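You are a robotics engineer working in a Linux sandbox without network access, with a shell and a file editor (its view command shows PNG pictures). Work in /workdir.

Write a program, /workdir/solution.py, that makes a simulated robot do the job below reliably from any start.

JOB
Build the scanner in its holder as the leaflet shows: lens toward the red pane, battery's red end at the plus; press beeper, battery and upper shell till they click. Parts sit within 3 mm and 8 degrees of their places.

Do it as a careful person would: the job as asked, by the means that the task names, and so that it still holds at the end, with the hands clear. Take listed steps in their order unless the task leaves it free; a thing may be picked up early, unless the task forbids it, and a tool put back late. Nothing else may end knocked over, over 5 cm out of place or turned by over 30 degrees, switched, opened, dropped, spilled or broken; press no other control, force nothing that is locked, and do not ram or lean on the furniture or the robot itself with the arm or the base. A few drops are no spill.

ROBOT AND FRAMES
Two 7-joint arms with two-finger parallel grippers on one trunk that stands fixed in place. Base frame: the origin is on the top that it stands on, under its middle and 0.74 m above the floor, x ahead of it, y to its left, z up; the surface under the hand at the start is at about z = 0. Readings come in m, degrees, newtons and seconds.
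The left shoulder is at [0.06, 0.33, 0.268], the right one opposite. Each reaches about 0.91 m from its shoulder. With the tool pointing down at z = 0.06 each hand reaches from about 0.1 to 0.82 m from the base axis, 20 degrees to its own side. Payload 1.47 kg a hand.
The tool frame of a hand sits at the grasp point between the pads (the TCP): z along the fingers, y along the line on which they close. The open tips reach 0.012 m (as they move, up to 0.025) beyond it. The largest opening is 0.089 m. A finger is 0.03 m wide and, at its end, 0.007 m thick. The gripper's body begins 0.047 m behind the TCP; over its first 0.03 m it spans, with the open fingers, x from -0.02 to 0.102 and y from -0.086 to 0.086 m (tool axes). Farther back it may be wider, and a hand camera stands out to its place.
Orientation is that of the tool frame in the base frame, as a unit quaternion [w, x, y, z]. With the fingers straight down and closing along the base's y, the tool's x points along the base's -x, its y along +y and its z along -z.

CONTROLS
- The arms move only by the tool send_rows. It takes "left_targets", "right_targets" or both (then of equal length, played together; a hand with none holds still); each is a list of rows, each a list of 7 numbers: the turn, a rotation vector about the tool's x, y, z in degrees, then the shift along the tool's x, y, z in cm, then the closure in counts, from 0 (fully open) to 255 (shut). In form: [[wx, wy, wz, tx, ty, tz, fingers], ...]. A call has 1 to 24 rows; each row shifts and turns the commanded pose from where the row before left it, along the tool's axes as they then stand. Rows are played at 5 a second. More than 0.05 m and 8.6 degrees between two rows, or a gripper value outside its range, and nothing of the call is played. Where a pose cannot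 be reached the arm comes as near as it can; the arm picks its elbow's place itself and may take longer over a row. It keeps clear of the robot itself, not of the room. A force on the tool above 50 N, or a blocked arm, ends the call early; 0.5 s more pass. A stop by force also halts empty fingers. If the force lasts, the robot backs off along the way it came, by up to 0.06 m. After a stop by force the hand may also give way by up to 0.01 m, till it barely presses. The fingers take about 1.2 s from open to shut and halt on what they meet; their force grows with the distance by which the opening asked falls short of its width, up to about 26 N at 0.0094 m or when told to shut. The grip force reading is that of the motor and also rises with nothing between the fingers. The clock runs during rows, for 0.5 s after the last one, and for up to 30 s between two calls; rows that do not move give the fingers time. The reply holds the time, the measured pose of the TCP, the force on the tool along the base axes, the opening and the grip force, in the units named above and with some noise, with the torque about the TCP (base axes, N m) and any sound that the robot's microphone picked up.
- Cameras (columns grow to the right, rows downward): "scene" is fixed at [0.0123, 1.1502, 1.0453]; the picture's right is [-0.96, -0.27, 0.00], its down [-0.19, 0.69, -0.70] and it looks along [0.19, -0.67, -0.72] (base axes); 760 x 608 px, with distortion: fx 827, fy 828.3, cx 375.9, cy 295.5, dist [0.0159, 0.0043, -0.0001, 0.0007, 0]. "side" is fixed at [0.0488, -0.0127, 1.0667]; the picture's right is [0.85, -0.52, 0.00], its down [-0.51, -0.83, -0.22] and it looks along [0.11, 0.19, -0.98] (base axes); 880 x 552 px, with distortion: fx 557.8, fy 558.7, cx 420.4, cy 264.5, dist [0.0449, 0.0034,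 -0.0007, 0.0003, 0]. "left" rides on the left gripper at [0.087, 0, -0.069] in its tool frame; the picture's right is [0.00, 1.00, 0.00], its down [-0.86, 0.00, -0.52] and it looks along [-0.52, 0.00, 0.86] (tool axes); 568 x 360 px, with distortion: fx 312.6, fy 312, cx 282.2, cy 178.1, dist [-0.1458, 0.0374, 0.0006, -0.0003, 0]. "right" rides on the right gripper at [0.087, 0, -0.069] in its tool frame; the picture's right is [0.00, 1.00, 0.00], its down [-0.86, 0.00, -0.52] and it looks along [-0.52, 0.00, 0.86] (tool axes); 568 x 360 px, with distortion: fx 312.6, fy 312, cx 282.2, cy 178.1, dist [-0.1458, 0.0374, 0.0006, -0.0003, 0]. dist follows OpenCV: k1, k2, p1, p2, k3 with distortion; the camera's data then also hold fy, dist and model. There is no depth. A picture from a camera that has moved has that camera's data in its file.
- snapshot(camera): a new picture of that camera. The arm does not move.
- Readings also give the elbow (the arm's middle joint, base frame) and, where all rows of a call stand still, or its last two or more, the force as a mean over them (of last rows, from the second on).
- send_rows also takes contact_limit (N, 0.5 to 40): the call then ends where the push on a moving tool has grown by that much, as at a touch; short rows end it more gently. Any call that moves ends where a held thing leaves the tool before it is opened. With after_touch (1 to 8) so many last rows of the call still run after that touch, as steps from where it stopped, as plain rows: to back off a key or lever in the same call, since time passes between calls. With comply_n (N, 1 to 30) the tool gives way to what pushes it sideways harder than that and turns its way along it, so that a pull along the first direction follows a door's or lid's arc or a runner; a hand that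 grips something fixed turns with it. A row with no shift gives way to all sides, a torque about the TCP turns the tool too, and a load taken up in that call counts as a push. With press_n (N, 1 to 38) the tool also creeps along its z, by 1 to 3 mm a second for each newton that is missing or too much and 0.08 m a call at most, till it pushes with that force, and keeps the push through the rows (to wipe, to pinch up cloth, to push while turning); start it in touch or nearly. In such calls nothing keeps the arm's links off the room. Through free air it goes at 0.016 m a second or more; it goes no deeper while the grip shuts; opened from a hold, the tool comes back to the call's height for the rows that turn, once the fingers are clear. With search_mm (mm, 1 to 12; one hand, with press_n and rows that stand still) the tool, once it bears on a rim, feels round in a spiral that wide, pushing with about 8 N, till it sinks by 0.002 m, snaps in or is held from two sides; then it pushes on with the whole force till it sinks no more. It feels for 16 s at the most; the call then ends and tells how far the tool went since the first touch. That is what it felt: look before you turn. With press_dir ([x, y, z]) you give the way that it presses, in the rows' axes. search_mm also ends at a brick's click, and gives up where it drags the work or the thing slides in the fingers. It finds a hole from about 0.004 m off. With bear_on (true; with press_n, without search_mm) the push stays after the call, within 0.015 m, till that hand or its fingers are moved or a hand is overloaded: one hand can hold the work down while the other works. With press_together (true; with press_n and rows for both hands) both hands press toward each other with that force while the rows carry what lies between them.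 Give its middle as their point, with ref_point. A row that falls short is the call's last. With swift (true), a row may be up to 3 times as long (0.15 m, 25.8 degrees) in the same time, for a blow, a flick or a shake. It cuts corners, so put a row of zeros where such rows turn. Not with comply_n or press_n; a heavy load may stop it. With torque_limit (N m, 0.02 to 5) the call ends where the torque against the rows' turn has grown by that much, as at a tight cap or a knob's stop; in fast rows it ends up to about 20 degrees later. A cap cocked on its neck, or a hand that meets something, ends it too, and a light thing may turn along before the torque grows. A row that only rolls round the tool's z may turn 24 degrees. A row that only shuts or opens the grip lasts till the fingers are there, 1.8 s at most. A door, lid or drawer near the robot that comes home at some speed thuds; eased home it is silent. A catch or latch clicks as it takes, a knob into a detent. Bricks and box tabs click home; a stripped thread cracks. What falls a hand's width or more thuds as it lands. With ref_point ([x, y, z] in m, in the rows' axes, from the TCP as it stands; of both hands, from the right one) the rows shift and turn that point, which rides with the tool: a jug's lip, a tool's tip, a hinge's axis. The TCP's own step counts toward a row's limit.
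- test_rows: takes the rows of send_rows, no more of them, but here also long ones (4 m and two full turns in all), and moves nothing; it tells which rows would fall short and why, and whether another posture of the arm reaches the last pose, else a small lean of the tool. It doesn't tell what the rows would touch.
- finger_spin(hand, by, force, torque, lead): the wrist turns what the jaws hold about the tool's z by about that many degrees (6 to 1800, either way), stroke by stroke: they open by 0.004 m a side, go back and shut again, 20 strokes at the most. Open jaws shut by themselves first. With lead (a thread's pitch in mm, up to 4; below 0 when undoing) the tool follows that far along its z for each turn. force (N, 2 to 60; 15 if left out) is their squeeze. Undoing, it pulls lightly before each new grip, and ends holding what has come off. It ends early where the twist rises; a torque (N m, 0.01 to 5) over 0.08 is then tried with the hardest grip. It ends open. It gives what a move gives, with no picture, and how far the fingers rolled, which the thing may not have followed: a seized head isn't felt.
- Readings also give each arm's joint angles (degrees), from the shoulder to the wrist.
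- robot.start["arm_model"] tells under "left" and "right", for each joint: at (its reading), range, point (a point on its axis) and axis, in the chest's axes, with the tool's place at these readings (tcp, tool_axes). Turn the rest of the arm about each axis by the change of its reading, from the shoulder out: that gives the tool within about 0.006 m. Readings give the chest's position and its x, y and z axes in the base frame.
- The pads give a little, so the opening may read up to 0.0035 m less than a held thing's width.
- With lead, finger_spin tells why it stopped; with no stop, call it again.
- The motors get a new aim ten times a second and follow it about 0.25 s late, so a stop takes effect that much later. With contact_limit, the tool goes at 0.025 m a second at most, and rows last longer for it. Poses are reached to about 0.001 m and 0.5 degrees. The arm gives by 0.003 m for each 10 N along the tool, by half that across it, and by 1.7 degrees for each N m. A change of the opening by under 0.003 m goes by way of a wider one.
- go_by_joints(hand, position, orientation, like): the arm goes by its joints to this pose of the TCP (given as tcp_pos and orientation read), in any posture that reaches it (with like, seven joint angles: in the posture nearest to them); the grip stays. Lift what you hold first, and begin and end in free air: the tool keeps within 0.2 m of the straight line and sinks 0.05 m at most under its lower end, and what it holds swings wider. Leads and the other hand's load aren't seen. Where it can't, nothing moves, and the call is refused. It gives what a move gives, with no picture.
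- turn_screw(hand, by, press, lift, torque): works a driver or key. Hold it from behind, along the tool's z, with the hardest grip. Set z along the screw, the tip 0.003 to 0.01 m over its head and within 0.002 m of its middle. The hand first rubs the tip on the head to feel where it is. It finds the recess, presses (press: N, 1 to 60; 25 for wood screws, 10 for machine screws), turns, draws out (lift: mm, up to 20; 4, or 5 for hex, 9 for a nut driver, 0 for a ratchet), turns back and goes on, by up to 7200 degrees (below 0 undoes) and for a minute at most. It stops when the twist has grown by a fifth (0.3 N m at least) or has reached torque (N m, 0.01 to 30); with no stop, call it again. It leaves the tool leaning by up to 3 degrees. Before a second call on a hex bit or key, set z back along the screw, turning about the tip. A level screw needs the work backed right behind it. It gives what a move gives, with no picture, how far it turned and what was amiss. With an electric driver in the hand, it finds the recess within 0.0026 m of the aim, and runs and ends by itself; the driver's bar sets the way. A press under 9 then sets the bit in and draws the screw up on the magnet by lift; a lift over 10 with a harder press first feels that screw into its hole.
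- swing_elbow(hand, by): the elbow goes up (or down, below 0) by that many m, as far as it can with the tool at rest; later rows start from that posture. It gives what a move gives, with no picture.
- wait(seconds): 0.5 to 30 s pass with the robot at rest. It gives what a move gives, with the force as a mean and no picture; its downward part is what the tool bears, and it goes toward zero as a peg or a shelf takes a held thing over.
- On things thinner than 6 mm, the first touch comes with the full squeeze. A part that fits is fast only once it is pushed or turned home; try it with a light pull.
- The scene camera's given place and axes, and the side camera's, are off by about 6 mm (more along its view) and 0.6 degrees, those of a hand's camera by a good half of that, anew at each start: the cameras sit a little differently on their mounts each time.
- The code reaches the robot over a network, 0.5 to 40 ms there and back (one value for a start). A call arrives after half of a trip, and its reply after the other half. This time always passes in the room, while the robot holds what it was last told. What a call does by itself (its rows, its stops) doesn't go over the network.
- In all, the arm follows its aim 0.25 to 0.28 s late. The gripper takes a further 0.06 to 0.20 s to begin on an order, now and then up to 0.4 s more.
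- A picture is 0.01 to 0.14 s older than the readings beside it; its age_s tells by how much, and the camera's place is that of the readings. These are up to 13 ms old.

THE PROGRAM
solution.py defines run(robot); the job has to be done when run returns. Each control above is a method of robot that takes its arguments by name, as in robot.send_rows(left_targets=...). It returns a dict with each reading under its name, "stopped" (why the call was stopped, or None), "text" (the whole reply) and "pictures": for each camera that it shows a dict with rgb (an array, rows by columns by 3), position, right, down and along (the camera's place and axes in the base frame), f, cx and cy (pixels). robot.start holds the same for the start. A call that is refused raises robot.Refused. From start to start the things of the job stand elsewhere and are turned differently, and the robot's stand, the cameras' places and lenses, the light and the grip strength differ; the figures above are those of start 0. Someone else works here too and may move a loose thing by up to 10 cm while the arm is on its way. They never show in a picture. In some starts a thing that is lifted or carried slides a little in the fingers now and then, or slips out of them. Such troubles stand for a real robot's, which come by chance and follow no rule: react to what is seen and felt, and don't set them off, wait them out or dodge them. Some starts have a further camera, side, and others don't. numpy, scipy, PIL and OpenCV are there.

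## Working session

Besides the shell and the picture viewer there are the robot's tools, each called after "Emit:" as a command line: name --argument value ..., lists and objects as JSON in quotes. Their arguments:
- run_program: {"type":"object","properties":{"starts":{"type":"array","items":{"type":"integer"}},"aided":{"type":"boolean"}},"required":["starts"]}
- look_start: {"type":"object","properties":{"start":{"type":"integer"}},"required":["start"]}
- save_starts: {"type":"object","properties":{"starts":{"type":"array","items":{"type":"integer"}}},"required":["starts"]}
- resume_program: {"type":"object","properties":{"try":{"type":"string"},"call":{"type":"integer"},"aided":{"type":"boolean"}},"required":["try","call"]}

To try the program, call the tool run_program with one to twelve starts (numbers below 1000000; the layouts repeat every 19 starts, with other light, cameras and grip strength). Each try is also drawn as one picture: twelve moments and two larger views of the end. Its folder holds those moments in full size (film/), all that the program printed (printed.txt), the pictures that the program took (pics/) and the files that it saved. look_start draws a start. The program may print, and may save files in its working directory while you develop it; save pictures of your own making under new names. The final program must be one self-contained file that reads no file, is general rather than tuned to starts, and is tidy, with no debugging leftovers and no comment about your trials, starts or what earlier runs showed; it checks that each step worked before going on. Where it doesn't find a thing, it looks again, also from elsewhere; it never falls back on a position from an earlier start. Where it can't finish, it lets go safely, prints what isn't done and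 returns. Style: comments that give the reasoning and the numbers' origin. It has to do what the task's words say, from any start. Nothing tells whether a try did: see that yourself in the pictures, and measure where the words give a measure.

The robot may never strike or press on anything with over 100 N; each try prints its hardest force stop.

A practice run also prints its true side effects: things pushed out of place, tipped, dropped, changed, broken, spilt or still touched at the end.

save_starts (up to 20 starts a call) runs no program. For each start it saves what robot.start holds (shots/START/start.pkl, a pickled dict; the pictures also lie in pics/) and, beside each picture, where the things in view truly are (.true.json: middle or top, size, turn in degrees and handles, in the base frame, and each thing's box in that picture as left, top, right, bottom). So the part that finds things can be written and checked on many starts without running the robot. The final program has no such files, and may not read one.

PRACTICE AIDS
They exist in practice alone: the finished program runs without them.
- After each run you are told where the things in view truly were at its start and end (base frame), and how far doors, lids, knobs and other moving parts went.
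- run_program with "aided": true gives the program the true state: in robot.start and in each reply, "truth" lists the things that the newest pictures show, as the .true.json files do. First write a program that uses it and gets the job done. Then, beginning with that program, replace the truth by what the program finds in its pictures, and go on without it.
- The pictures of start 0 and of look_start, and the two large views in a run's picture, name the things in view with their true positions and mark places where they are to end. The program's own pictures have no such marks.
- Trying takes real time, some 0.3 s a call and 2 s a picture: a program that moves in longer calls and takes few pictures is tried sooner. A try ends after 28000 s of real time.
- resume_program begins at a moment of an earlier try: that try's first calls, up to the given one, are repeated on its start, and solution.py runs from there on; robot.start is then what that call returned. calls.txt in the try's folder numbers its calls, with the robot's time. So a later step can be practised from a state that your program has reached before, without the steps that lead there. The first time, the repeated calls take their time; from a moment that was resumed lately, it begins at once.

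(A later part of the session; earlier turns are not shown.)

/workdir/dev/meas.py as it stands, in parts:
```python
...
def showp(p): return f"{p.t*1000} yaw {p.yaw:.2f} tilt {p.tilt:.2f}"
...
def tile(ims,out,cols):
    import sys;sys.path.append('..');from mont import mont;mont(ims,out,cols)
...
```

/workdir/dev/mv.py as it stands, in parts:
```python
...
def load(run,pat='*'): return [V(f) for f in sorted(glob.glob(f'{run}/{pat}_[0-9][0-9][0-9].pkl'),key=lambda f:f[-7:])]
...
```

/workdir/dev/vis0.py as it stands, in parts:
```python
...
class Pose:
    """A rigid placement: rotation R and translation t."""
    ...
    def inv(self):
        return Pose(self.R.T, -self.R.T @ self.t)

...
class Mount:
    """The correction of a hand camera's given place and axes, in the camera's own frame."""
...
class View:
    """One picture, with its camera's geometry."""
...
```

```bash
cd /workdir; cat dev/e4.py dev/meas.py tr.py; cat shots/0/pics/*scene*.true.json | head -c 3000; ls shots/0 shots/0/pics runs/003_start1 runs/005_start17
```

```text
STAND_BALLS=np.array([(0,0,0.03,0.05),(0.03,0,0.09,0.03),(-0.03,0,0.09,0.03)]+[(-0.28*(z-0.1),0,z,0.02) for z in np.arange(0.12,0.8,0.04)])
class Cell:
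    def __init__(s,robot):
        s.robot=robot;s.reading=dict(robot.start);s.arms={n:Arm(s,n) for n in('left','right')}
    def other(s,a): return s.arms['left' if a.name=='right' else 'right']
    def room_distance(s,c): return np.maximum((0.45-c[...,0])*0.81+c[...,2]*0.59,c[...,2]-0.27)
    def call(s,f,**k):
        t=time.time();c=s.reading['clock'];r=getattr(s.robot,f)(**k);s.reading.update(r);s.dt=(round(time.time()-t,2),round(s.reading['clock']-c,2));return r
def run(robot):
    np.set_printoptions(suppress=True,precision=1,linewidth=170)
    C=Cell(robot);A=C.arms['right'];L=C.arms['left']
    def go(A,p):
        q,c=A.postures(p);x,y,z,w=Rotation.from_matrix(p.R).as_quat()
        try: C.call('go_by_joints',hand=A.name,position=p.t.tolist(),orientation=[w,x,y,z],like=q[0].tolist())
        except robot.Refused as e: print('REF',e);return
        print('go',p.t*1000,C.dt,'want',q[0],'dq',A.q-q[0],'err',(A.pose.t-p.t)*1000)
    def rows(r,**k): return C.call('send_rows',right_targets=r,**k)
    P=lambda:A.pose.t*1000
    go(L,hand_pose([0.25,0.6,0.25],60))
    go(A,hand_pose([0.40,-0.33,0.06],0))
    for i in range(2): C.call('wait',seconds=0.5); print('wait',P())
    for d in (0,0,0.02,0.02,0.05,-0.1,1,-1):
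        rows([[0,0,0,d,0,0,0]]); a=P();dt=C.dt; C.call('wait',seconds=0.5); print(d,a,P(),dt)
    def down_to(z,c): 
        d=(A.pose.t[2]-z)*100;n=int(abs(d)/3)+1;rows([[0,0,0,0,0,d/n,c]]*n)
    def touch(c):
        down_to(0.03,c)
        r=rows([[0,0,0,0,0,0.15,c]]*18,contact_limit=3); a=P(); f=A.read('wrist_force');dt=C.dt
        C.call('wait',seconds=0.5)
        print('touch',c,A.width,a,f,P()[2],A.read('wrist_force'),dt,A.q)
        down_to(0.04,c);return r
    for c in [0,100,150,190,225,250]:
        rows([[0,0,0,0,0,0,c]]*3)
        pickle.dump({**C.call('snapshot',camera='right'),'tool':(A.pose.R,A.pose.t),'w':A.width},open(f'fing_{c:03d}.pkl','wb'))
        r=touch(c)
        if c==0: print(r['stopped'])
    for x,y,h in [(0.62,-0.33,0),(0.28,-0.40,0),(0.40,-0.25,120),(0.15,0.05,60),(0.28,0.09,60),(0.36,0.1,60),(0.19,-0.40,-60)]:
        down_to(0.13,250);go(A,hand_pose([x,y,0.13],h));touch(250)
from core import *
import pickle,glob,os,mv
np.set_printoptions(suppress=True,precision=2,linewidth=170)
def loadv(run,pat,mounts):
    out=[]
    for f in sorted(glob.glob(f'../runs/{run}/{pat}_[0-9][0-9][0-9].pkl'),key=lambda f:f[-7:]):
        r=pickle.load(open(f,'rb'));h=list(r['pictures'])[0]
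        if h not in mounts: continue
        v=View(r['pictures'][h],mounts[h]);v.free=mv.fingermask()>0;v.name=os.path.basename(f);out.append(v)
    return out
def showm(m): return f"mount {m.fix.t*1000} {Rotation.from_matrix(m.fix.R).as_rotvec(degrees=True)}"
def showp(p): return f"{p.t*1000} yaw {p.yaw:.2f} tilt {p.tilt:.2f}"
def edges(shape,pose,views,reach=2.5,only=None,minlen=3,kinds='tbu'):
    """per-edge offsets: outward (mm) and up"""
    D={}
    for view in views:
        keep=shape.visible(pose,view)
        if not len(keep): continue
        P=pose(shape.points[keep]);uv,n=view.edge_lines(P,shape.along[keep]@pose.R.T)
        o,c=view.find_edges(uv,n,reach)
        g=np.stack([dot(view.project(P+1e-5*e)-uv,n)/1e-2 for e in pose.R.T],1)
        for i,k in enumerate(keep): D.setdefault(tuple(shape.ids[k]),[]).append(np.r_[g[i],o[i],min(c[i]/0.12,1)**2,k])
    for (k,j),L in sorted(D.items()):
        if only is not None and k not in only: continue
        L=np.array(L);pr=shape.prisms[k];a,b,n1,n2,sm=list(pr.edge_list())[j]
        if np.linalg.norm(b-a)<minlen*MM or L[:,4].sum()<8: continue
        t=unit(b-a);kind='u' if abs(t[2])>.9 else 't' if n1[2]>0 else 'b'
        if kind not in kinds: continue
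        B=np.array([[1,0,0],[0,1,0.]]) if kind=='u' else np.array([[t[1],-t[0],0],[0,0,1]])
        A=L[:,:3]@pr.place.R@B.T;x=np.zeros(2)
        for it in range(20):
            w=L[:,4]/(1+((L[:,3]-A@x)/0.5)**2);H=A.T@(A*w[:,None])+np.eye(2)*2;x=np.linalg.solve(H,A.T@(w*L[:,3]))
        sd=np.sqrt(np.diag(np.linalg.inv(H)))*2
        print(f"p{k} {kind} ({a[0]*1e3:.1f},{a[1]*1e3:.1f})>({b[0]*1e3:.1f},{b[1]*1e3:.1f}) z{b[2]*1e3:.1f}: {x[0]:+.2f} {x[1]:+.2f} sd {sd[0]:.2f} {sd[1]:.2f} r {np.median(abs(L[:,3]-A@x)):.2f}")
def draw(items,view,scale=2,g=0.6,crop=None,others=()):
    im=cv2.resize((255*(view.rgb[...,::-1]/255.)**g).astype(np.uint8),None,fx=scale,fy=scale,interpolation=cv2.INTER_CUBIC)
    U=[]
    for shape,pose in items:
        keep=shape.visible(pose,view,others);uv=(view.project(pose(shape.points[keep]))+.5)*scale-.5;U.append(uv)
        for u in uv: cv2.circle(im,(int(u[0]*16),int(u[1]*16)),12,(255,0,255),-1,cv2.LINE_AA,4)
    if crop:
        U=np.vstack(U);c=(U.min(0)+U.max(0))/2 if len(U) else np.array([284,180])*scale
        im=cv2.getRectSubPix(im,(int(crop[0]*scale),int(crop[1]*scale)),(int(c[0])+.5,int(c[1])+.5))
    return im
def tile(ims,out,cols):
    import sys;sys.path.append('..');from mont import mont;mont(ims,out,cols)
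def offset_poly(v,d):
    v=np.array(v,float);e=np.roll(v,-1,0)-v;n=unit(np.c_[e[:,1],-e[:,0]]);d=np.broadcast_to(d,len(v));out=[]
    for i in range(len(v)):
        A=np.array([n[i-1],n[i]])
        out.append(v[i]+(np.linalg.solve(A,[d[i-1],d[i]]) if abs(np.linalg.det(A))>0.1 else n[i]*(d[i-1]+d[i])/2))
    return np.array(out)
def joint(groups,cal=True,reaches=(4,3,2,1.5,1.5),sig=1.5,verbose=True,loose=FLAT):
    """groups: list of [prisms,pose,views]; fits sides, z, pose, mount"""
    mount=groups[0][2][0].mount
    for reach in reaches:
        rows=[];n=6;offs=[]
        for prisms,pose,views in groups:
            base=[];o=n;n+=6
            for p in prisms: base.append(n);n+=len(p.v)+2
            offs.append((o,base))
        for (prisms,pose,views),(o,base) in zip(groups,offs):
            sh=Shape(prisms)
            ELs=[list(p.edge_list()) for p in prisms]
            for view in views:
                keep=sh.visible(pose,view)
                if not len(keep): continue
                P=pose(sh.points[keep]);uv,nn=view.edge_lines(P,sh.along[keep]@pose.R.T);of,c=view.find_edges(uv,nn,reach);cam=view.pose
                g=np.stack([dot(view.project(P+1e-5*e)-uv,nn)/1e-5 for e in np.eye(3)],1)
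                J=np.zeros((len(keep),n+2));J[:,:6]=np.c_[-g@cam.R,-np.cross(P-cam.t,g)@cam.R];J[:,o:o+6]=np.c_[g,np.cross(P-pose.t,g)]
                for i,kk in enumerate(keep):
                    k,j=sh.ids[kk];p=prisms[k];m=len(p.v);side=j//(len(ELs[k])//m);a,b,n1,n2,_=ELs[k][j];gl=g[i]@pose.R@p.place.R
                    t=unit(b-a)
                    if abs(t[2])>.9:
                        A=np.array([n1[:2],n2[:2]])
                        w=gl[:2]@np.linalg.inv(A) if abs(np.linalg.det(A))>.3 else np.full(2,gl@n1/2)
                        J[i,base[k]+(side-1)%m]=w[0];J[i,base[k]+side]=w[1]
                    else:
                        J[i,base[k]+side]=gl@[t[1],-t[0],0];J[i,base[k]+m+(n1[2]>0)]=gl[2]
                J[:,-2]=of;J[:,-1]=np.clip(c/.12,0,1)**2;rows.append(J)
        R=np.vstack(rows);pr=np.full(n,sig*MM*0.3);pr[:6]=np.r_[[5e-3]*3,[1e-2]*3] if cal else 1e-9
        for (prisms,_,_),(o,base) in zip(groups,offs):
            pr[o:o+6]=np.r_[np.array(loose[:3])*MM,np.radians(loose[3:])]
            for p,b in zip(prisms,base): pr[b+len(p.v):b+len(p.v)+2]=2e-3
        A=R[:,:-2]*pr;x=np.zeros(n)
        for it in range(5):
            w=R[:,-1]/(1+((R[:,-2]-A@x)/(.3*reach))**2);x=np.linalg.solve(A.T@(A*w[:,None])+np.eye(n),A.T@(w*R[:,-2]))
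        med=np.median(abs(R[:,-2]-A@x)[R[:,-1]>.5]);x*=pr
        mount.fix=mount.fix*Pose(Rotation.from_rotvec(x[3:6]).as_matrix(),x[:3])
        for G,(o,base) in zip(groups,offs):
            G[1]=Pose(Rotation.from_rotvec(x[o+3:o+6]).as_matrix()@G[1].R,G[1].t+x[o:o+3]);new=[]
            for p,b in zip(G[0],base):
                m=len(p.v);z1=p.z1+x[b+m+1];z0=z1 if p.z0==p.z1 else p.z0+x[b+m]
                new.append(Prism(offset_poly(p.v,x[b:b+m])/MM,z0/MM,z1/MM,p.colour,p.edges,p.place,p.side))
            G[0]=new
    print('median',round(med,3),showm(mount))
    for prisms,pose,views in groups:
        print(showp(pose))
        for k,p in enumerate(prisms):
            if not verbose or not p.edges: continue
            v=p.v/MM
            if len(v) in (6,24) and np.ptp(np.linalg.norm(v-v.mean(0),axis=1))<1: s=f'round {v.mean(0)} r {np.linalg.norm(v-v.mean(0),axis=1).mean():.2f}'
            elif len(v)==4: s=f'x {v[[0,3],0].mean():.2f} {v[[1,2],0].mean():.2f} y {v[[0,1],1].mean():.2f} {v[[2,3],1].mean():.2f}'
            else: s=', '.join(f'({a:.1f}, {b:.1f})' for a,b in v)
            print(f' p{k} z {p.z0/MM:.2f} {p.z1/MM:.2f} {s}')
import json,glob,pickle,numpy as np
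def truth(s):
    T={}
    for f in glob.glob(f'shots/{s}/pics/*.true.json'):
        for t in json.load(open(f))['things']: T[t['name']]=t
    return T
if __name__=='__main__':
  for s in range(19):
    T=truth(s); d=pickle.load(open(f'shots/{s}/start.pkl','rb'))
    print(s,list(d['pictures']),np.round(d['left_tcp_pos'],2),np.round(d['right_tcp_pos'],2),np.round(d['chest position'],3), 'scene',np.round(d['pictures']['scene']['position'],2))
    print('   ',' | '.join(f"{n.split()[0][:3]}{n.split()[-1][:4]} {t['centre'][0]:.2f},{t['centre'][1]:.2f},{t['yaw']:.0f}" for n,t in sorted(T.items())))
{"time_s": 0.0, "things": [{"name": "lower scanner shell", "centre": [0.179, 0.474, 0.011], "size": [0.104, 0.175, 0.022], "yaw": -6.0, "tilt": 0, "foot_top_z": [0.0, 0.022], "box": [344, 399, 413, 514]}, {"name": "red scanner pane", "centre": [0.254, 0.106, 0.02], "size": [0.03, 0.004, 0.023], "yaw": -85.0, "tilt": 0, "foot_top_z": [0.008, 0.031], "box": [401, 264, 406, 282]}, {"name": "green lamp lens", "centre": [0.299, 0.11, 0.02], "size": [0.014, 0.004, 0.023], "yaw": -85.0, "tilt": 0, "foot_top_z": [0.008, 0.031], "box": [378, 264, 381, 277]}, {"name": "charging contact plate", "centre": [0.344, 0.114, 0.02], "size": [0.024, 0.004, 0.023], "yaw": -85.0, "tilt": 0, "foot_top_z": [0.008, 0.031], "box": [352, 259, 357, 275]}, {"name": "scan engine", "centre": [0.403, -0.185, 0.011], "size": [0.021, 0.022, 0.022], "yaw": -64.0, "tilt": 0, "foot_top_z": [0.0, 0.022], "box": [364, 162, 375, 177]}, {"name": "green circuit board", "centre": [0.33, -0.046, 0.009], "size": [0.051, 0.025, 0.017], "yaw": 67.0, "tilt": 0, "foot_top_z": [0.0, 0.017], "box": [373, 210, 398, 231]}, {"name": "white trigger switch", "centre": [0.188, -0.071, 0.011], "size": [0.009, 0.014, 0.021], "yaw": -83.0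, "tilt": 0, "foot_top_z": [0.0, 0.021]}, {"name": "orange trigger", "centre": [0.409, -0.081, 0.011], "size": [0.017, 0.022, 0.022], "yaw": 68.0, "tilt": 0, "foot_top_z": [0.0, 0.022], "box": [345, 192, 355, 208]}, {"name": "black beeper", "centre": [0.513, -0.032, 0.008], "size": [0.011, 0.011, 0.016], "yaw": -32.0, "tilt": 0, "foot_top_z": [0.0, 0.016], "box": [292, 202, 298, 210]}, {"name": "blue battery", "centre": [0.304, 0.057, 0.017], "size": [0.018, 0.065, 0.018], "yaw": -85.0, "tilt": 9, "foot_top_z": [0.007, 0.028], "box": [366, 245, 402, 259]}, {"name": "upper scanner shell", "centre": [0.437, 0.561, 0.009], "size": [0.104, 0.175, 0.017], "yaw": -121.0, "tilt": 0, "foot_top_z": [0.0, 0.017], "box": [149, 417, 265, 504]}, {"name": "leaflet", "centre": [0.559, 0.218, 0.133], "size": [0.42, 0.193, 0.265], "yaw": -85.0, "tilt": 0, "foot_top_z": [0.0, 0.265], "box": [113, 154, 304, 391]}, {"name": "small parts rack", "centre": [0.301, 0.085, 0.008], "size": [0.11, 0.14, 0.016], "yaw": -85.0, "tilt": 0, "foot_top_z": [0.0, 0.016], "box": [338, 243, 424, 295]}]}runs/003_start1:
batt_058.pkl
batt_058.png
batt_059.pkl
batt_059.png
batt_060.pkl
batt_060.png
batt_061.pkl
batt_061.png
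batt_062.pkl
batt_062.png
batt_063.pkl
batt_063.png
batt_064.pkl
batt_064.png
beeper_040.pkl
beeper_040.png
beeper_041.pkl
beeper_041.png
beeper_042.pkl
beeper_042.png
board_043.pkl
board_043.png
board_044.pkl
board_044.png
board_045.pkl
board_045.png
board_046.pkl
board_046.png
board_047.pkl
board_047.png
board_048.pkl
board_048.png
board_049.pkl
board_049.png
board_050.pkl
board_050.png
calls.txt
film
film.png
holder_027.pkl
holder_027.png
holder_028.pkl
holder_028.png
holder_029.pkl
holder_029.png
holder_030.pkl
holder_030.png
holder_031.pkl
holder_031.png
holder_032.pkl
holder_032.png
holder_033.pkl
holder_033.png
holder_034.pkl
holder_034.png
holder_035.pkl
holder_035.png
holder_036.pkl
holder_036.png
holder_037.pkl
holder_037.png
holder_038.pkl
holder_038.png
holder_039.pkl
holder_039.png
lower_000.pkl
lower_000.png
lower_001.pkl
lower_001.png
lower_002.pkl
lower_002.png
lower_003.pkl
lower_003.png
lower_004.pkl
lower_004.png
lower_005.pkl
lower_005.png
lower_006.pkl
lower_006.png
lower_009.pkl
lower_009.png
lower_010.pkl
lower_010.png
lower_011.pkl
lower_011.png
lower_012.pkl
lower_012.png
lower_013.pkl
lower_013.png
lower_014.pkl
lower_014.png
lower_015.pkl
lower_015.png
lower_018.pkl
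lower_018.png
lower_019.pkl
lower_019.png
lower_020.pkl
lower_020.png
lower_021.pkl
lower_021.png
lower_022.pkl
lower_022.png
lower_023.pkl
lower_023.png
lower_024.pkl
lower_024.png
lowertop_007.pkl
lowertop_007.png
lowertop_008.pkl
lowertop_008.png
lowertop_016.pkl
lowertop_016.png
lowertop_017.pkl
lowertop_017.png
lowertop_025.pkl
lowertop_025.png
lowertop_026.pkl
lowertop_026.png
pics
printed.txt
rack_051.pkl
rack_051.png
rack_052.pkl
rack_052.png
rack_053.pkl
rack_053.png
rack_054.pkl
rack_054.png
rack_055.pkl
rack_055.png
rack_056.pkl
rack_056.png
rack_057.pkl
rack_057.png
solution.py
switch_074.pkl
switch_074.png
switch_075.pkl
switch_075.png
switch_076.pkl
switch_076.png
switch_077.pkl
switch_077.png
switch_078.pkl
switch_078.png
switch_079.pkl
switch_079.png
switch_080.pkl
switch_080.png
trigger_081.pkl
trigger_081.png
trigger_082.pkl
trigger_082.png
trigger_083.pkl
trigger_083.png
trigger_084.pkl
trigger_084.png
trigger_085.pkl
trigger_085.png
upper_065.pkl
upper_065.png
upper_066.pkl
upper_066.png
upper_067.pkl
upper_067.png
upper_068.pkl
upper_068.png
upper_069.pkl
upper_069.png
upper_070.pkl
upper_070.png
upper_071.pkl
upper_071.png
upper_072.pkl
upper_072.png
upper_073.pkl
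upper_073.png

runs/005_start17:
calls.txt
film
film.png
fing_000.pkl
fing_100.pkl
fing_150.pkl
fing_190.pkl
fing_225.pkl
fing_250.pkl
pics
printed.txt
solution.py

shots/0:
pics
start.pkl

shots/0/pics:
000_left.json
000_left.png
000_left.true.json
000_right.json
000_right.png
000_right.true.json
000_scene.json
000_scene.png
000_scene.true.json
000_side.json
000_side.png
000_side.true.json
```

View /workdir/start0/pics/000_scene.png

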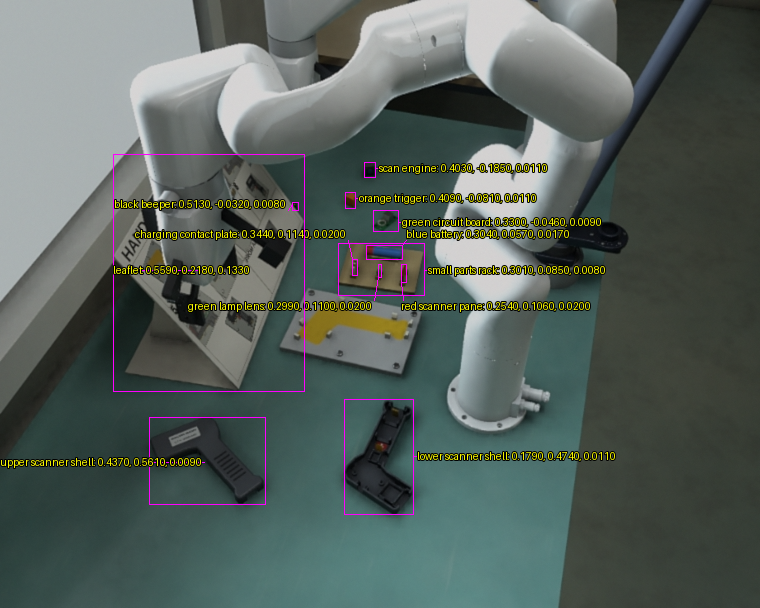

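View /workdir/start0/pics/000_side.png

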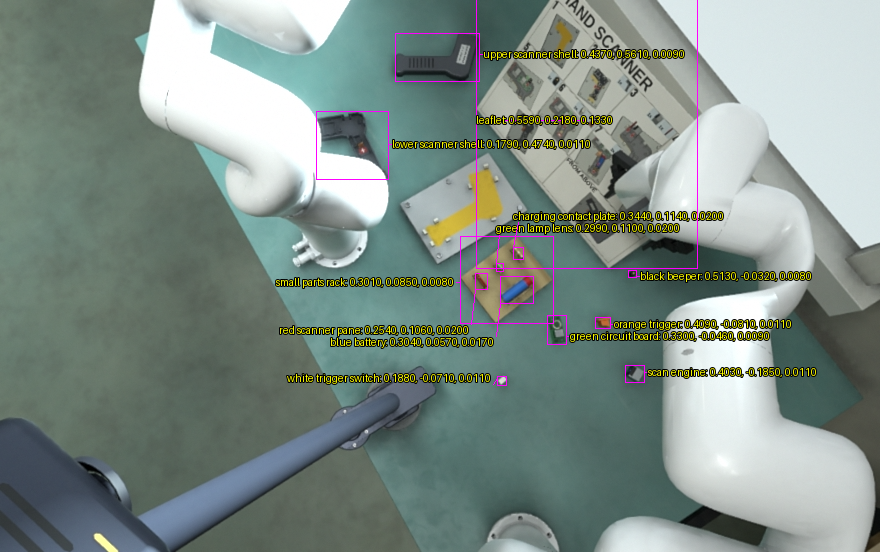

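```bash
cd /workdir/dev; cat mv.py | head -30; cat > f1.py <<'E'
from meas import *
ims=[]
for c in (0,100,150,190,225,250):
    r=pickle.load(open(f'../runs/005_start17/fing_{c:03d}.pkl','rb'));v=View(r['pictures']['right'],Mount())
    ims.append((255*(v.rgb[...,::-1]/255.)**.55).astype(np.uint8))
    print(c,r['w'],showp(Pose(*r['tool']).inv()*v.pose), {k:x for k,x in r['pictures']['right'].items() if k!='rgb'} if c==0 else '')
tile(ims,'/tmp/a.png',2)
E
python3 f1.py; cat ../runs/005_start17/printed.txt | head -60
```

```text
import numpy as np,cv2,pickle,glob,os
from scipy.spatial.transform import Rotation as Rot
from scipy.optimize import least_squares
def quat2R(q): return Rot.from_quat([q[1],q[2],q[3],q[0]]).as_matrix()
class V:
    def __init__(s,f):
        r=pickle.load(open(f,'rb')); s.name=os.path.basename(f)[:-4]
        s.h=list(r['pictures'])[0]; p=r['pictures'][s.h]; s.r=r
        s.rgb=p['rgb']; s.K=np.array([[p['f'],0,p['cx']],[0,p['fy'],p['cy']],[0,0,1]]); s.dist=np.array(p['dist'],float)
        s.c0=np.array(p['position']); s.R0=np.array([p['right'],p['down'],p['along']]).T
        u,_,v=np.linalg.svd(s.R0); s.R0=u@v

        s.cal(np.zeros(6))
    def cal(s,k):
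        s.c=s.c0+s.R0@k[:3]; s.R=s.R0@Rot.from_rotvec(k[3:6]).as_matrix()
    def proj(s,P):
        q=(P-s.c)@s.R; x=q[...,0]/q[...,2]; y=q[...,1]/q[...,2]; r=x*x+y*y; k1,k2,p1,p2,k3=s.dist
        g=1+k1*r+k2*r*r
        return np.stack([s.K[0,0]*(x*g+2*p1*x*y+p2*(r+2*x*x))+s.K[0,2],s.K[1,1]*(y*g+p1*(r+2*y*y)+2*p2*x*y)+s.K[1,2]],-1)
    def und(s,uv):
        n=cv2.undistortPointsIter(np.array(uv,float).reshape(-1,1,2),s.K,s.dist,None,None,(3,30,1e-9))[:,0]
        return np.c_[n,np.ones(len(n))]
    def onz(s,uv,z):
        d=s.und(uv)@s.R.T; return s.c+d*((z-s.c[2])/d[:,2])[:,None]
def load(run,pat='*'): return [V(f) for f in sorted(glob.glob(f'{run}/{pat}_[0-9][0-9][0-9].pkl'),key=lambda f:f[-7:])]
def fingermask():
    m=np.full((360,568),255,np.uint8)
    cv2.fillPoly(m,[np.array([[60,360],[120,232],[165,232],[185,290],[160,360]]),np.array([[410,360],[385,290],[400,232],[450,232],[520,360]])],0); return m
def bundle(vs):
    sift=cv2.SIFT_create(contrastThreshold=0.02); F=[]
0 0.0888 [ 86.86  -0.13 -69.67] yaw 89.91 tilt 31.11 {'position': array([ 0.49, -0.33,  0.13]), 'right': array([ 0., -1., -0.]), 'down': array([-0.86, -0.  ,  0.52]), 'along': array([-0.52,  0.  , -0.86]), 'f': 312.6, 'cx': 282.2, 'cy': 178.1, 'fy': 312.0, 'dist': array([-0.15,  0.04,  0.  , -0.  ,  0.  ]), 'model': 'radial', 'age_s': 0.021}
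100 0.054 [ 87.2   -0.13 -69.1 ] yaw 89.87 tilt 31.16 
150 0.0368 [ 86.8    0.05 -69.5 ] yaw 89.99 tilt 31.11 
190 0.0228 [ 87.04  -0.53 -69.43] yaw 89.90 tilt 31.16 
225 0.01 [ 87.14  -0.33 -69.33] yaw 89.93 tilt 31.15 
250 0.0016 [ 87.28  -0.33 -69.25] yaw 89.96 tilt 31.21 
go [250. 600. 250.] (3.47, 3.8) want [-55.2 -28.3   0.3 139.9   0.2  68.4   5. ] dq [-0.2 -0.2  0.1  0.3  0.1 -0.3 -0.4] err [-0.2  0.1 -0.4]
go [ 400. -330.   60.] (2.57, 3.5) want [  0.1  -5.2  -0.1 155.2  -0.   30.    0. ] dq [ 4.  -0.1 -4.2 -0.  -0.7  0.1  0.4] err [-0.2 -0.3  0.2]
wait [ 400.  -329.9   60. ]
wait [ 400.  -329.9   60. ]
0 [ 400.  -329.9   60. ] [ 400.  -329.9   60. ] (0.67, 0.7)
0 [ 400.  -329.9   60. ] [ 400.  -329.9   60. ] (0.66, 0.7)
0.02 [ 400.  -329.9   60. ] [ 400.  -329.9   60. ] (1.48, 0.7)
0.02 [ 400.  -329.9   60. ] [ 400.  -329.9   60. ] (0.67, 0.8)
0.05 [ 400.6 -330.7   60.1] [ 400.6 -330.6   60.1] (0.65, 0.7)
-0.1 [ 399.8 -329.8   59.6] [ 399.9 -329.9   59.7] (1.53, 0.7)
1 [ 409.7 -329.2   60. ] [ 409.5 -329.8   59.9] (0.68, 0.7)
-1 [ 400.3 -329.7   59.6] [ 400.4 -329.7   59.6] (0.7, 0.8)
touch 0 0.0888 [ 400.2 -330.1   12.5] [0.1, 0.3, 1.2] 12.4 [0.1, -1.0, 0.8] (2.58, 3.2) [  4.1   4.6  -4.1 155.8   1.   19.7  -1. ]
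stopped in row 13 (right hand): the force on the tool changed by as much as was asked; the commanded pose now lies on the row's line, as far along as the tool got
touch 100 0.054 [ 400.2 -329.7   22.5] [0.2, 0.5, -0.8] 22.5 [0.6, 0.7, 0.6] (1.57, 1.9) [  4.2   2.5  -4.1 155.7   0.5  21.8  -0.5]
touch 150 0.0368 [ 399.4 -329.7   24.6] [-0.6, 0.7, 0.6] 24.6 [-0.1, -0.1, -0.2] (1.59, 1.9) [  4.2   1.9  -4.1 155.9   0.4  22.2  -0.3]
touch 190 0.0228 [ 399.6 -330.1   25.3] [0.6, 0.1, -0.6] 25.3 [0.6, -1.0, 0.4] (1.07, 1.3) [  4.1   1.7  -4.1 155.9   0.3  22.3  -0.4]
touch 225 0.01 [ 399.2 -330.4   25. ] [-1.2, 0.3, 0.5] 25.0 [0.1, -0.7, 0.2] (1.4, 1.5) [  4.1   1.7  -4.1 156.    0.3  22.2  -0.4]
touch 250 0.0016 [ 400.4 -330.3   24.7] [0.1, -0.3, 0.9] 24.7 [-0.5, 0.3, 1.1] (1.38, 1.6) [  4.1   2.   -4.1 155.8   0.3  22.1  -0.4]
Traceback (most recent call last):
  File "solution.py", line 505, in run
    down_to(0.13,250);go(A,hand_pose([x,y,0.13],h));touch(250)
                      ~~^^^^^^^^^^^^^^^^^^^^^^^^^^^
  File "solution.py", line 481, in go
    try: C.call('go_by_joints',hand=A.name,position=p.t.tolist(),orientation=[w,x,y,z],like=q[0].tolist())
                                                                                            ~^^^
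IndexError: index 0 is out of bounds for axis 0 with size 0
```

View /tmp/a.png

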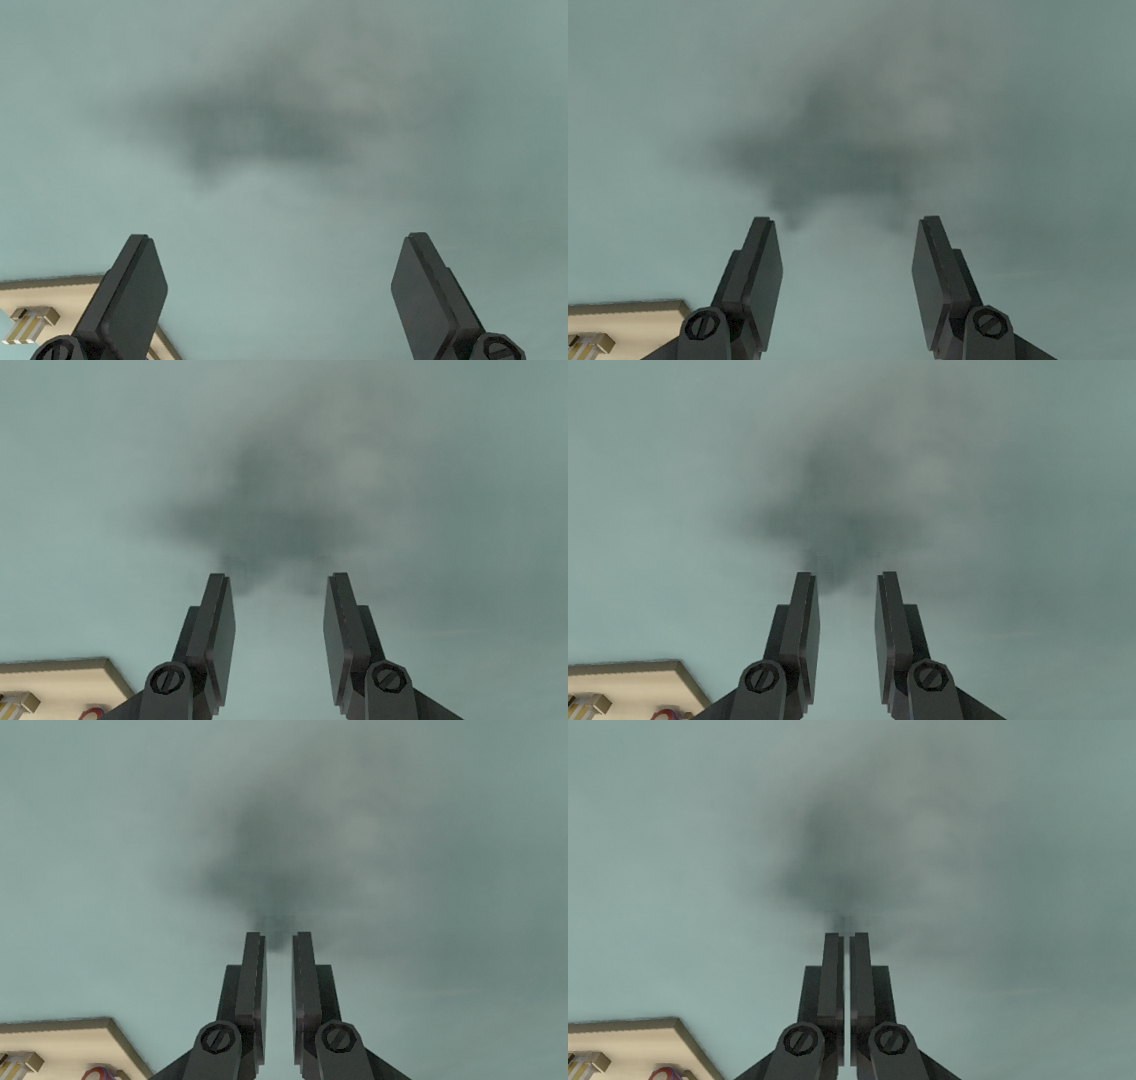

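```bash
cd /workdir/dev; cat > f1.py <<'E'
from meas import *
np.set_printoptions(precision=6)
for c in (0,100,150,190,225,250):
    r=pickle.load(open(f'../runs/005_start17/fing_{c:03d}.pkl','rb'));p=r['pictures']['right']
    print(p['position'],p['right'],p['along'],r['tool'][1],p['age_s'], [k for k in r])
print(r['text'])
d=pickle.load(open('../shots/0/start.pkl','rb'));print(d.keys());print(d['text'][:1500])
E
python3 f1.py; cat ../runs/005_start17/calls.txt | head -20
```

```text
[ 0.4873 -0.3294  0.1291] [ 0.003  -1.     -0.0018] [-0.5184  0.     -0.8552] [ 0.4003 -0.3297  0.0596] 0.021 ['stopped', 'text', 'taken', 'pictures', 'tool', 'w']
[ 0.4891 -0.3281  0.1097] [ 0.0039 -1.     -0.0013] [-0.5174 -0.0009 -0.8558] [ 0.4019 -0.3284  0.0406] 0.044 ['stopped', 'text', 'taken', 'pictures', 'tool', 'w']
[ 0.485  -0.3302  0.1081] [ 0.0039 -1.     -0.0012] [-0.5166 -0.0009 -0.8562] [ 0.3982 -0.3305  0.0386] 0.04 ['stopped', 'text', 'taken', 'pictures', 'tool', 'w']
[ 0.4876 -0.3291  0.1089] [ 0.0036 -1.     -0.001 ] [-0.5157 -0.001  -0.8567] [ 0.4007 -0.3298  0.0393] 0.05 ['stopped', 'text', 'taken', 'pictures', 'tool', 'w']
[ 0.4872 -0.3298  0.1102] [ 0.003  -1.     -0.0009] [-0.5155 -0.0008 -0.8569] [ 0.4002 -0.3303  0.0407] 0.03 ['stopped', 'text', 'taken', 'pictures', 'tool', 'w']
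[ 0.4865 -0.3298  0.1097] [ 0.0025 -1.     -0.0009] [-0.5147 -0.0004 -0.8573] [ 0.3995 -0.3303  0.0401] 0.03 ['stopped', 'text', 'taken', 'pictures', 'tool', 'w']
taken
dict_keys(['stopped', 'text', 'clock', 'left_tcp_pos', 'left_orientation', 'left_wrist_force', 'left_torque', 'left_width', 'left_finger_force', 'left_joint angles', 'left_elbow', 'right_tcp_pos', 'right_orientation', 'right_wrist_force', 'right_torque', 'right_width', 'right_finger_force', 'right_joint angles', 'right_elbow', 'chest position', 'chest axes', 'pictures', 'arm_model'])
clock: 0.0
left_tcp_pos: [0.3962, 0.5277, 0.3516]
left_orientation: [0.0, 0.0, 1.0, 0.0]
left_wrist_force: [0.2, 0.5, 0.1]
left_torque: [-0.02, 0.02, 0.03]
left_width: 0.0889
left_finger_force: 0.0
left_joint angles: [-49.9, -17.8, 16.2, 114.0, 4.9, 83.2, 145.0]
left_elbow: [0.0446, 0.2895, 0.5618]
right_tcp_pos: [0.4609, 0.0433, 0.2504]
right_orientation: [0.0, 0.0, 1.0, 0.0]
right_wrist_force: [0.2, 0.6, -0.3]
right_torque: [-0.02, -0.01, -0.03]
right_width: 0.0887
right_finger_force: 0.0
right_joint angles: [37.5, 14.3, 6.2, 95.4, -1.6, 70.4, -136.0]
right_elbow: [0.1533, -0.2508, 0.5406]
chest position: [-0.0001, 0.0001, 0.268]
chest axes: [[1.0, 0.0004, 0.0], [-0.0004, 1.0, 0.0], [0.0, 0.0, 1.0]]
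1 3.8 s go_by_joints
2 7.3 s go_by_joints
3 8.3 s wait
4 9.3 s wait
5 10.0 s send_rows
6 11.0 s wait
7 11.7 s send_rows
8 12.7 s wait
9 13.4 s send_rows
10 14.4 s wait
11 15.2 s send_rows
12 16.2 s wait
13 16.9 s send_rows
14 17.9 s wait
15 18.6 s send_rows
16 19.6 s wait
17 20.3 s send_rows
18 21.3 s wait
19 22.1 s send_rows
20 23.1 s wait
```

```bash
cd /workdir/dev; tail -n 30 m3.py m4.py m5.py m6.py m7.py m8.py m9.py; cat ../mont.py ../gam.py
```

```text
==> m3.py <==
from meas import *
k=np.load('k003L.npy')
def L(p,k,run='003_start1'):
    vs=mv.load('../runs/'+run,p)
    for v in vs:v.cal(k)
    return vs
b=L('board',k);r=L('rack',k)+L('batt',k)
A=[mv.stack(b,[0.327,-0.055],161,z,(-30,30),(-16,16),0.12,0.7,5) for z in (2,6,17)]
B=[mv.stack(r,[0.265,-0.164],-106,z,(-60,60),(-75,75),0.1873,0.7) for z in (8,31)]
a=np.vstack(A);b=np.hstack(B);h=min(len(a),len(b))
cv2.imwrite('/tmp/a.png',np.hstack([a[:h],b[:h]]))

==> m4.py <==
from meas import *
G2,fix=pickle.load(open('h2.pk','rb'));m=Mount();m.fix=fix
L=lambda p:loadv('003_start1',p,{'left':m})
OUT=G2[0][0][1].v/MM
BO=[Prism(rect(-25.5,25.5,-12.5,12.5),0,2,edges='t'),Prism(rect(-16,-2,-7,8.5),2,17,edges='tu'),Prism(circle(9,-1.2,8.5),2,6,edges='t'),Prism(circle(9,-1.2,6.3),6,6),
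 Prism(circle(20,5,2.2),2,2),Prism(circle(-21,-5,2.2),2,2),Prism(rect(-24,-18.5,2,9),2,2),Prism(rect(18.7,22.5,-8.5,-3.5),2,2),Prism(rect(2,8.5,8.3,11.7),2,2)]
BE=[Prism(circle(0,0,5.5),0,16),Prism(circle(0,0,1.8),16,16)]
RA=[Prism(rect(-55,55,-70,70),0,8,edges='t')]+[Prism(rect(-25-w,-25+w,y-2,y+2),14,31,edges='tu') for y,w in((-45,15),(0,7),(45,12))]
RA+=[Prism(rect(16,20,-28,28),8,11,edges='t'),Prism(rect(40,44,-28,28),8,11,edges='t')]
RA+=[Prism(circle(0,0,9),-32.5,32.5,place=at(30,0,17)*Pose(spin([1,0,0],np.array(-90.)))),Prism(circle(0,0,9.1),20,32.5,edges='b',place=at(30,0,17)*Pose(spin([1,0,0],np.array(-90.))))]
US=[Prism(OUT,1,14,edges='tb'),Prism(offset_poly(OUT,-2),14,16.5,edges='t'),Prism(rect(-22,22,-9,9),16.5,16.5,place=at(0.7,54.3,0,-15))]+[Prism(rect(9,31,y-1.5,y+1.5),16.5,16.5) for y in (-9.5,-33.5,-57.5)]
G=[[BO,Pose.flat(.327,-.055,0,161),L('board')],[BE,Pose.flat(.175,.047,0,0),L('beeper')],[RA,Pose.flat(.265,-.164,0,-106),L('rack')+L('batt')],[US,Pose.flat(.292,.48,0,-151),L('upper')]]
for g in G: g[1],s=refine(Shape(g[0]),g[1],g[2],reaches=(6,4,3,2));print(showp(g[1]),s)
joint(G,cal=False,reaches=(3,3,2,1.5,1.5,1.5))
ims=[draw([(Shape(g[0]),g[1])],g[2][i],3,0.7,(150,130)) for g,i in ((G[0],1),(G[0],4),(G[1],0))]
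m=Mount();R=lambda p:loadv('003_start1',p,{'right':m})
SW=Shape([Prism(rect(-4.5,4.5,-7,7),0,21)])
p,s=refine(SW,Pose.flat(.335,-.279,0,9),R('switch'),loose=(.3,.3,.001,.001,.001,2),reaches=(12,10,8,6,4,3,2,1.5),calibrate=True);print(showp(p),s,showm(m))
ims.append(draw([(SW,p)],R('switch')[0],3,0.7,(150,130)))
vs=mv.load('../runs/003_start1','trigger')
for v in vs:v.cal(np.r_[m.fix.t,Rotation.from_matrix(m.fix.R).as_rotvec()])
ims.append(mv.stack(vs,[.226,-.285],-145,22,(-15,15),(-14,14),0.072,0.7,5))
pickle.dump(m.fix,open('r003.pk','wb'))
tile(ims,'/tmp/a.png',3)

==> m5.py <==
from meas import *
G2,fix=pickle.load(open('h2.pk','rb'));m=Mount();m.fix=fix
L=lambda p:loadv('003_start1',p,{'left':m})
for (pr,pose),pat in zip(G2,('holder','lower*')):
  sh=Shape(pr)
  for v in L(pat):
    p,s=refine(sh,pose,[v],loose=(5,5,5,.001,.001,2),reaches=(2,1.5,1.5))
    print(v.name[:-4],(p.t-pose.t)*1000,round(p.yaw-pose.yaw,2),round(s,2),end=' | ')

==> m6.py <==
from meas import *
G2,fix=pickle.load(open('h2.pk','rb'));m=Mount()
R=lambda p:loadv('004_start17',p,{'right':m})
EN=[Prism(rect(-10,10,-11,11),0,22),Prism(rect(-10,-3.5,-9.7,9.7),22,22)]
FREE=(20,20,3,.001,.001,20)
for yaw in (-55,125):
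  m.fix=Pose()
  p,s=refine(Shape(EN),Pose.flat(.315,-.086,0,yaw),R('engine'),loose=(.3,.3,.001,.001,.001,2),reaches=(12,10,8,6,4,3,2,1.5),calibrate=True);print(showp(p),s,showm(m))
  if yaw==-55: p0,f0=p,m.fix
p=p0;m.fix=f0
SW=[Prism(rect(-4.5,4.5,-7,7),0,21)]
hv=R('holder')
def yc(v):
    r=v.rgb.astype(float);k=(r[...,0]>2*r[...,2])&(r[...,1]>1.8*r[...,2])&(r[...,1]>60);y,x=np.nonzero(k);return v.on_level(np.c_[x,y],.012).mean(0)
c=yc(hv[-2]);print(c)
best=max((refine(Shape(G2[0][0]),Pose.flat(*c[:2],0.0015,a)*at(-12,-15),hv[-3:],reaches=(25,15,10,6,4,2)) for a in (-100,-90,-80)),key=lambda t:t[1])
hp,s=refine(Shape(G2[0][0]),best[0],hv,loose=FREE,calibrate=True,reaches=(4,3,2,1.5,1.5));print(showp(hp),s,showm(m))
G=[[EN,p,R('engine')],[SW,Pose.flat(.376,-.127,0,-55),R('switch')],[G2[0][0],hp,hv]]
joint(G,cal=True,reaches=(3,3,2,1.5,1.5,1.5))
m=Mount();m.fix=pickle.load(open('r003.pk','rb'));R=lambda p:loadv('003_start1',p,{'right':m})
TR=[Prism([(8.5,-11),(8.5,11),(4.7,11),(4.7,7.5),(-4.6,7.5),(-5.8,0.8),(-8.7,-6),(-8.2,-7.5),(4.7,-7.5),(4.7,-11)],0,22)]
G=[[TR,Pose.flat(.226,-.285,0,-145),R('trigger')],[SW,Pose.flat(.3354,-.2792,0,9),R('switch')]]
joint(G,cal=True,reaches=(3,3,2,1.5,1.5,1.5))

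==> m7.py <==
from meas import *
k=np.load('k003L.npy')
vs=mv.load('../runs/003_start1','lower*')
for v in vs:v.cal(k)
O=[.19486,.18131];Y=-98.95
top=[v for v in vs if 'top' in v.name]
def st(vs,yaw,z,xr,yr,res):
    S=0;N=0
    for v in vs:
        im,m=mv.ortho(v,O,Y+yaw,z,xr,yr,res);g=np.log(np.clip(im.mean(2),0,255)+8);g=g-cv2.GaussianBlur(g,(0,0),3/res);S=S+g*m;N=N+m
    im=np.clip(128+300*S/np.maximum(N,1),0,255).astype(np.uint8);im=mv.grid(cv2.cvtColor(im,cv2.COLOR_GRAY2BGR),xr,yr,res,5);cv2.putText(im,f'z={z}',(30,30),0,0.6,(0,0,255),2);return im
h=[top[0],top[1]]
tile([st(h,-15,z,(-68,42),(26,80),0.1) for z in (15.8,10)],'/tmp/a.png',1)
tile([st(top[2:4],0,z,(-2,42),(-30,32),0.1) for z in (15.8,10)]+[st(top[4:6],0,z,(-4,46),(-91,-45),0.1) for z in (15.8,)],'/tmp/b.png',3)

==> m8.py <==
from meas import *
G2,fix=pickle.load(open('h2.pk','rb'));m=Mount();m.fix=fix
vs=loadv('003_start1','lower*',{'left':m})
LS,p=G2[1];Hd=at(0,0,0,-15)
def R(x0,x1,y0,y1,z,place=Pose(),e='t'): return Prism(rect(x0,x1,y0,y1),4,z,edges=e,place=place)
X=[R(-52.6,-51.4,39.5,65,12,Hd),R(-26.4,-25.2,39.5,65,12,Hd),R(-52,-26,65,66.2,12,Hd),R(-52,-26,38.4,39.6,12,Hd),
 R(-60,-53.5,68.5,69.7,15.5,Hd),R(-60,-53.5,35,36.2,15.5,Hd),R(-54.2,-53.2,65,68,15.5,Hd),R(-9.2,-8,66,72.5,15.5,Hd),R(8.2,9.4,66,72.5,15.5,Hd),
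 Prism(circle(-16.6,46.5,3.9),4,9,edges='t',place=Hd),Prism(circle(23.6,56.2,3.9),4,9,edges='t',place=Hd),Prism(circle(-16.6,46.5,1.9),9,11,edges='b',place=Hd),Prism(circle(23.6,56.2,1.9),9,11,edges='b',place=Hd),
 R(4.5,11,25,26,15.5),R(4.5,11,-0.8,0.3,15.5),R(12.6,13.7,4.5,20.5,12),R(26.2,27.3,4.5,20.5,12),R(12.6,27.3,21.3,22.4,12),R(12.6,27.3,2.8,3.9,12),
 R(15,25,-4.3,-3,20,e='tu'),R(15,25,-72,-70.7,20,e='tu'),R(7.8,9,-23.5,-17.5,17),R(31,32.2,-23.5,-17.5,17),R(7.8,9,-56.5,-50.5,17),R(31,32.2,-56.5,-50.5,17),R(11,29,-23.5,-17.5,7),R(5.7,6.7,-84.5,-78,15.5),R(33.3,34.3,-84.5,-78,15.5)]
G=[[LS+X,p,vs]]
joint(G,cal=False,reaches=(2,1.5,1.5,1.2,1.2,1.2),loose=[1e-3]*6,verbose=False)
for k,q in enumerate(G[0][0][len(LS):]):
    v=q.v/MM;print(k,'z',round(q.z0/MM,1),round(q.z1/MM,1),'mid',v.mean(0),'size',np.ptp(v,axis=0))
sh=Shape(G[0][0]);tile([draw([(sh,p)],vs[i],3,0.45,(300,250)) for i in (4,11)],'/tmp/a.png',2)

==> m9.py <==
from meas import *
import sys;sys.path.append('..');os.chdir('..');from tr import truth
import collections
S=collections.defaultdict(list);ims=[]
for s in range(19):
    d=pickle.load(open(f'shots/{s}/start.pkl','rb'));T=truth(s)
    for c in ('left','right'):
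        v=View(d['pictures'][c],Mount());v.free=mv.fingermask()>0
        rgb=cv2.GaussianBlur(v.rgb.astype(np.float32),(0,0),1)+4;L=np.log(rgb);ch=np.dstack([L[...,0]-L[...,1],L[...,2]-L[...,1]])
        mat=(ch[...,0]<-0.22)&(ch[...,1]>-0.25)&(ch[...,1]<0.15)&(rgb[...,1]>30)
        S['mat'].append(np.r_[np.median(ch[mat],0),np.median(rgb[mat][:,1])]);S['matlo'].append(np.r_[np.percentile(ch[mat],2,0),np.percentile(rgb[mat][:,1],2)]);S['mathi'].append(np.r_[np.percentile(ch[mat],98,0),np.percentile(rgb[mat][:,1],98)])
        def samp(n,name,loc,z):
            t=T[name];P=Pose.flat(*t['centre'][:2],0,t['yaw'])(np.r_[loc,z]*MM)
            if v.shows(P[None])[0]:
                u=np.round(v.project(P)).astype(int);S[n].append(np.r_[ch[u[1],u[0]],rgb[u[1],u[0],1]/S['mat'][-1][2]])
        samp('rack','small parts rack',(0,20),8);samp('batt','blue battery',(0,-10),22);samp('battred','blue battery',(0,26),22);samp('trig','orange trigger',(0,0),14);samp('switch','white trigger switch',(0,0),14)
        samp('upper','upper scanner shell',(20,10),16);samp('lower','lower scanner shell',(20,-38),5);samp('beeper','black beeper',(0,0),6);samp('leaf','leaflet',(0,-85),12)
        y=(ch[...,1]<-0.7)&(abs(ch[...,0]-0.2)<0.15)
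        y=cv2.erode(y.astype(np.uint8),np.ones((7,7)))>0
        if y.sum()>300:S['yellow'].append(np.r_[np.median(ch[y],0),np.median(rgb[y][:,1])/S['mat'][-1][2]])
for k,a in S.items(): print(k,len(a),'lo',np.percentile(a,5,0),'med',np.median(a,0),'hi',np.percentile(a,95,0))
ims=[]
for c in (0,100,190,250):
    r=pickle.load(open(f'runs/005_start17/fing_{c:03d}.pkl','rb'));ims.append(cv2.resize((255*(r['pictures']['right']['rgb'][180:,60:508,::-1]/255.)**.5).astype(np.uint8),None,fx=2,fy=2,interpolation=cv2.INTER_CUBIC))
tile(ims,'/tmp/a.png',2)
import sys,cv2,numpy as np
def mont(files,out,cols=2,scale=1.0,rot=False):
    ims=[cv2.imread(f) if isinstance(f,str) else f for f in files]
    if rot: ims=[cv2.rotate(i,cv2.ROTATE_180) for i in ims]
    ims=[cv2.resize(i,None,fx=scale,fy=scale,interpolation=cv2.INTER_CUBIC if scale>1 else cv2.INTER_AREA) for i in ims]
    h=max(i.shape[0] for i in ims);w=max(i.shape[1] for i in ims)
    rows=(len(ims)+cols-1)//cols
    M=np.zeros((rows*h,cols*w,3),np.uint8)
    for k,i in enumerate(ims): M[(k//cols)*h:(k//cols)*h+i.shape[0],(k%cols)*w:(k%cols)*w+i.shape[1]]=i
    cv2.imwrite(out,M)
if __name__=='__main__':
    mont(sys.argv[4:],sys.argv[1],int(sys.argv[2]),abs(float(sys.argv[3])),float(sys.argv[3])<0)
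import sys,cv2,numpy as np
from mont import mont
def gam(i,g=0.55): return (255*(i/255.)**g).astype(np.uint8)
if __name__=='__main__':
    out,cols,sc,g,cw,ch=sys.argv[1],int(sys.argv[2]),float(sys.argv[3]),float(sys.argv[4]),int(sys.argv[5]),int(sys.argv[6])
    mont([gam(cv2.imread(f),g)[max(0,178-ch//2):178+ch//2,max(0,282-cw//2):282+cw//2] for f in sys.argv[7:]],out,cols,sc,True)
```

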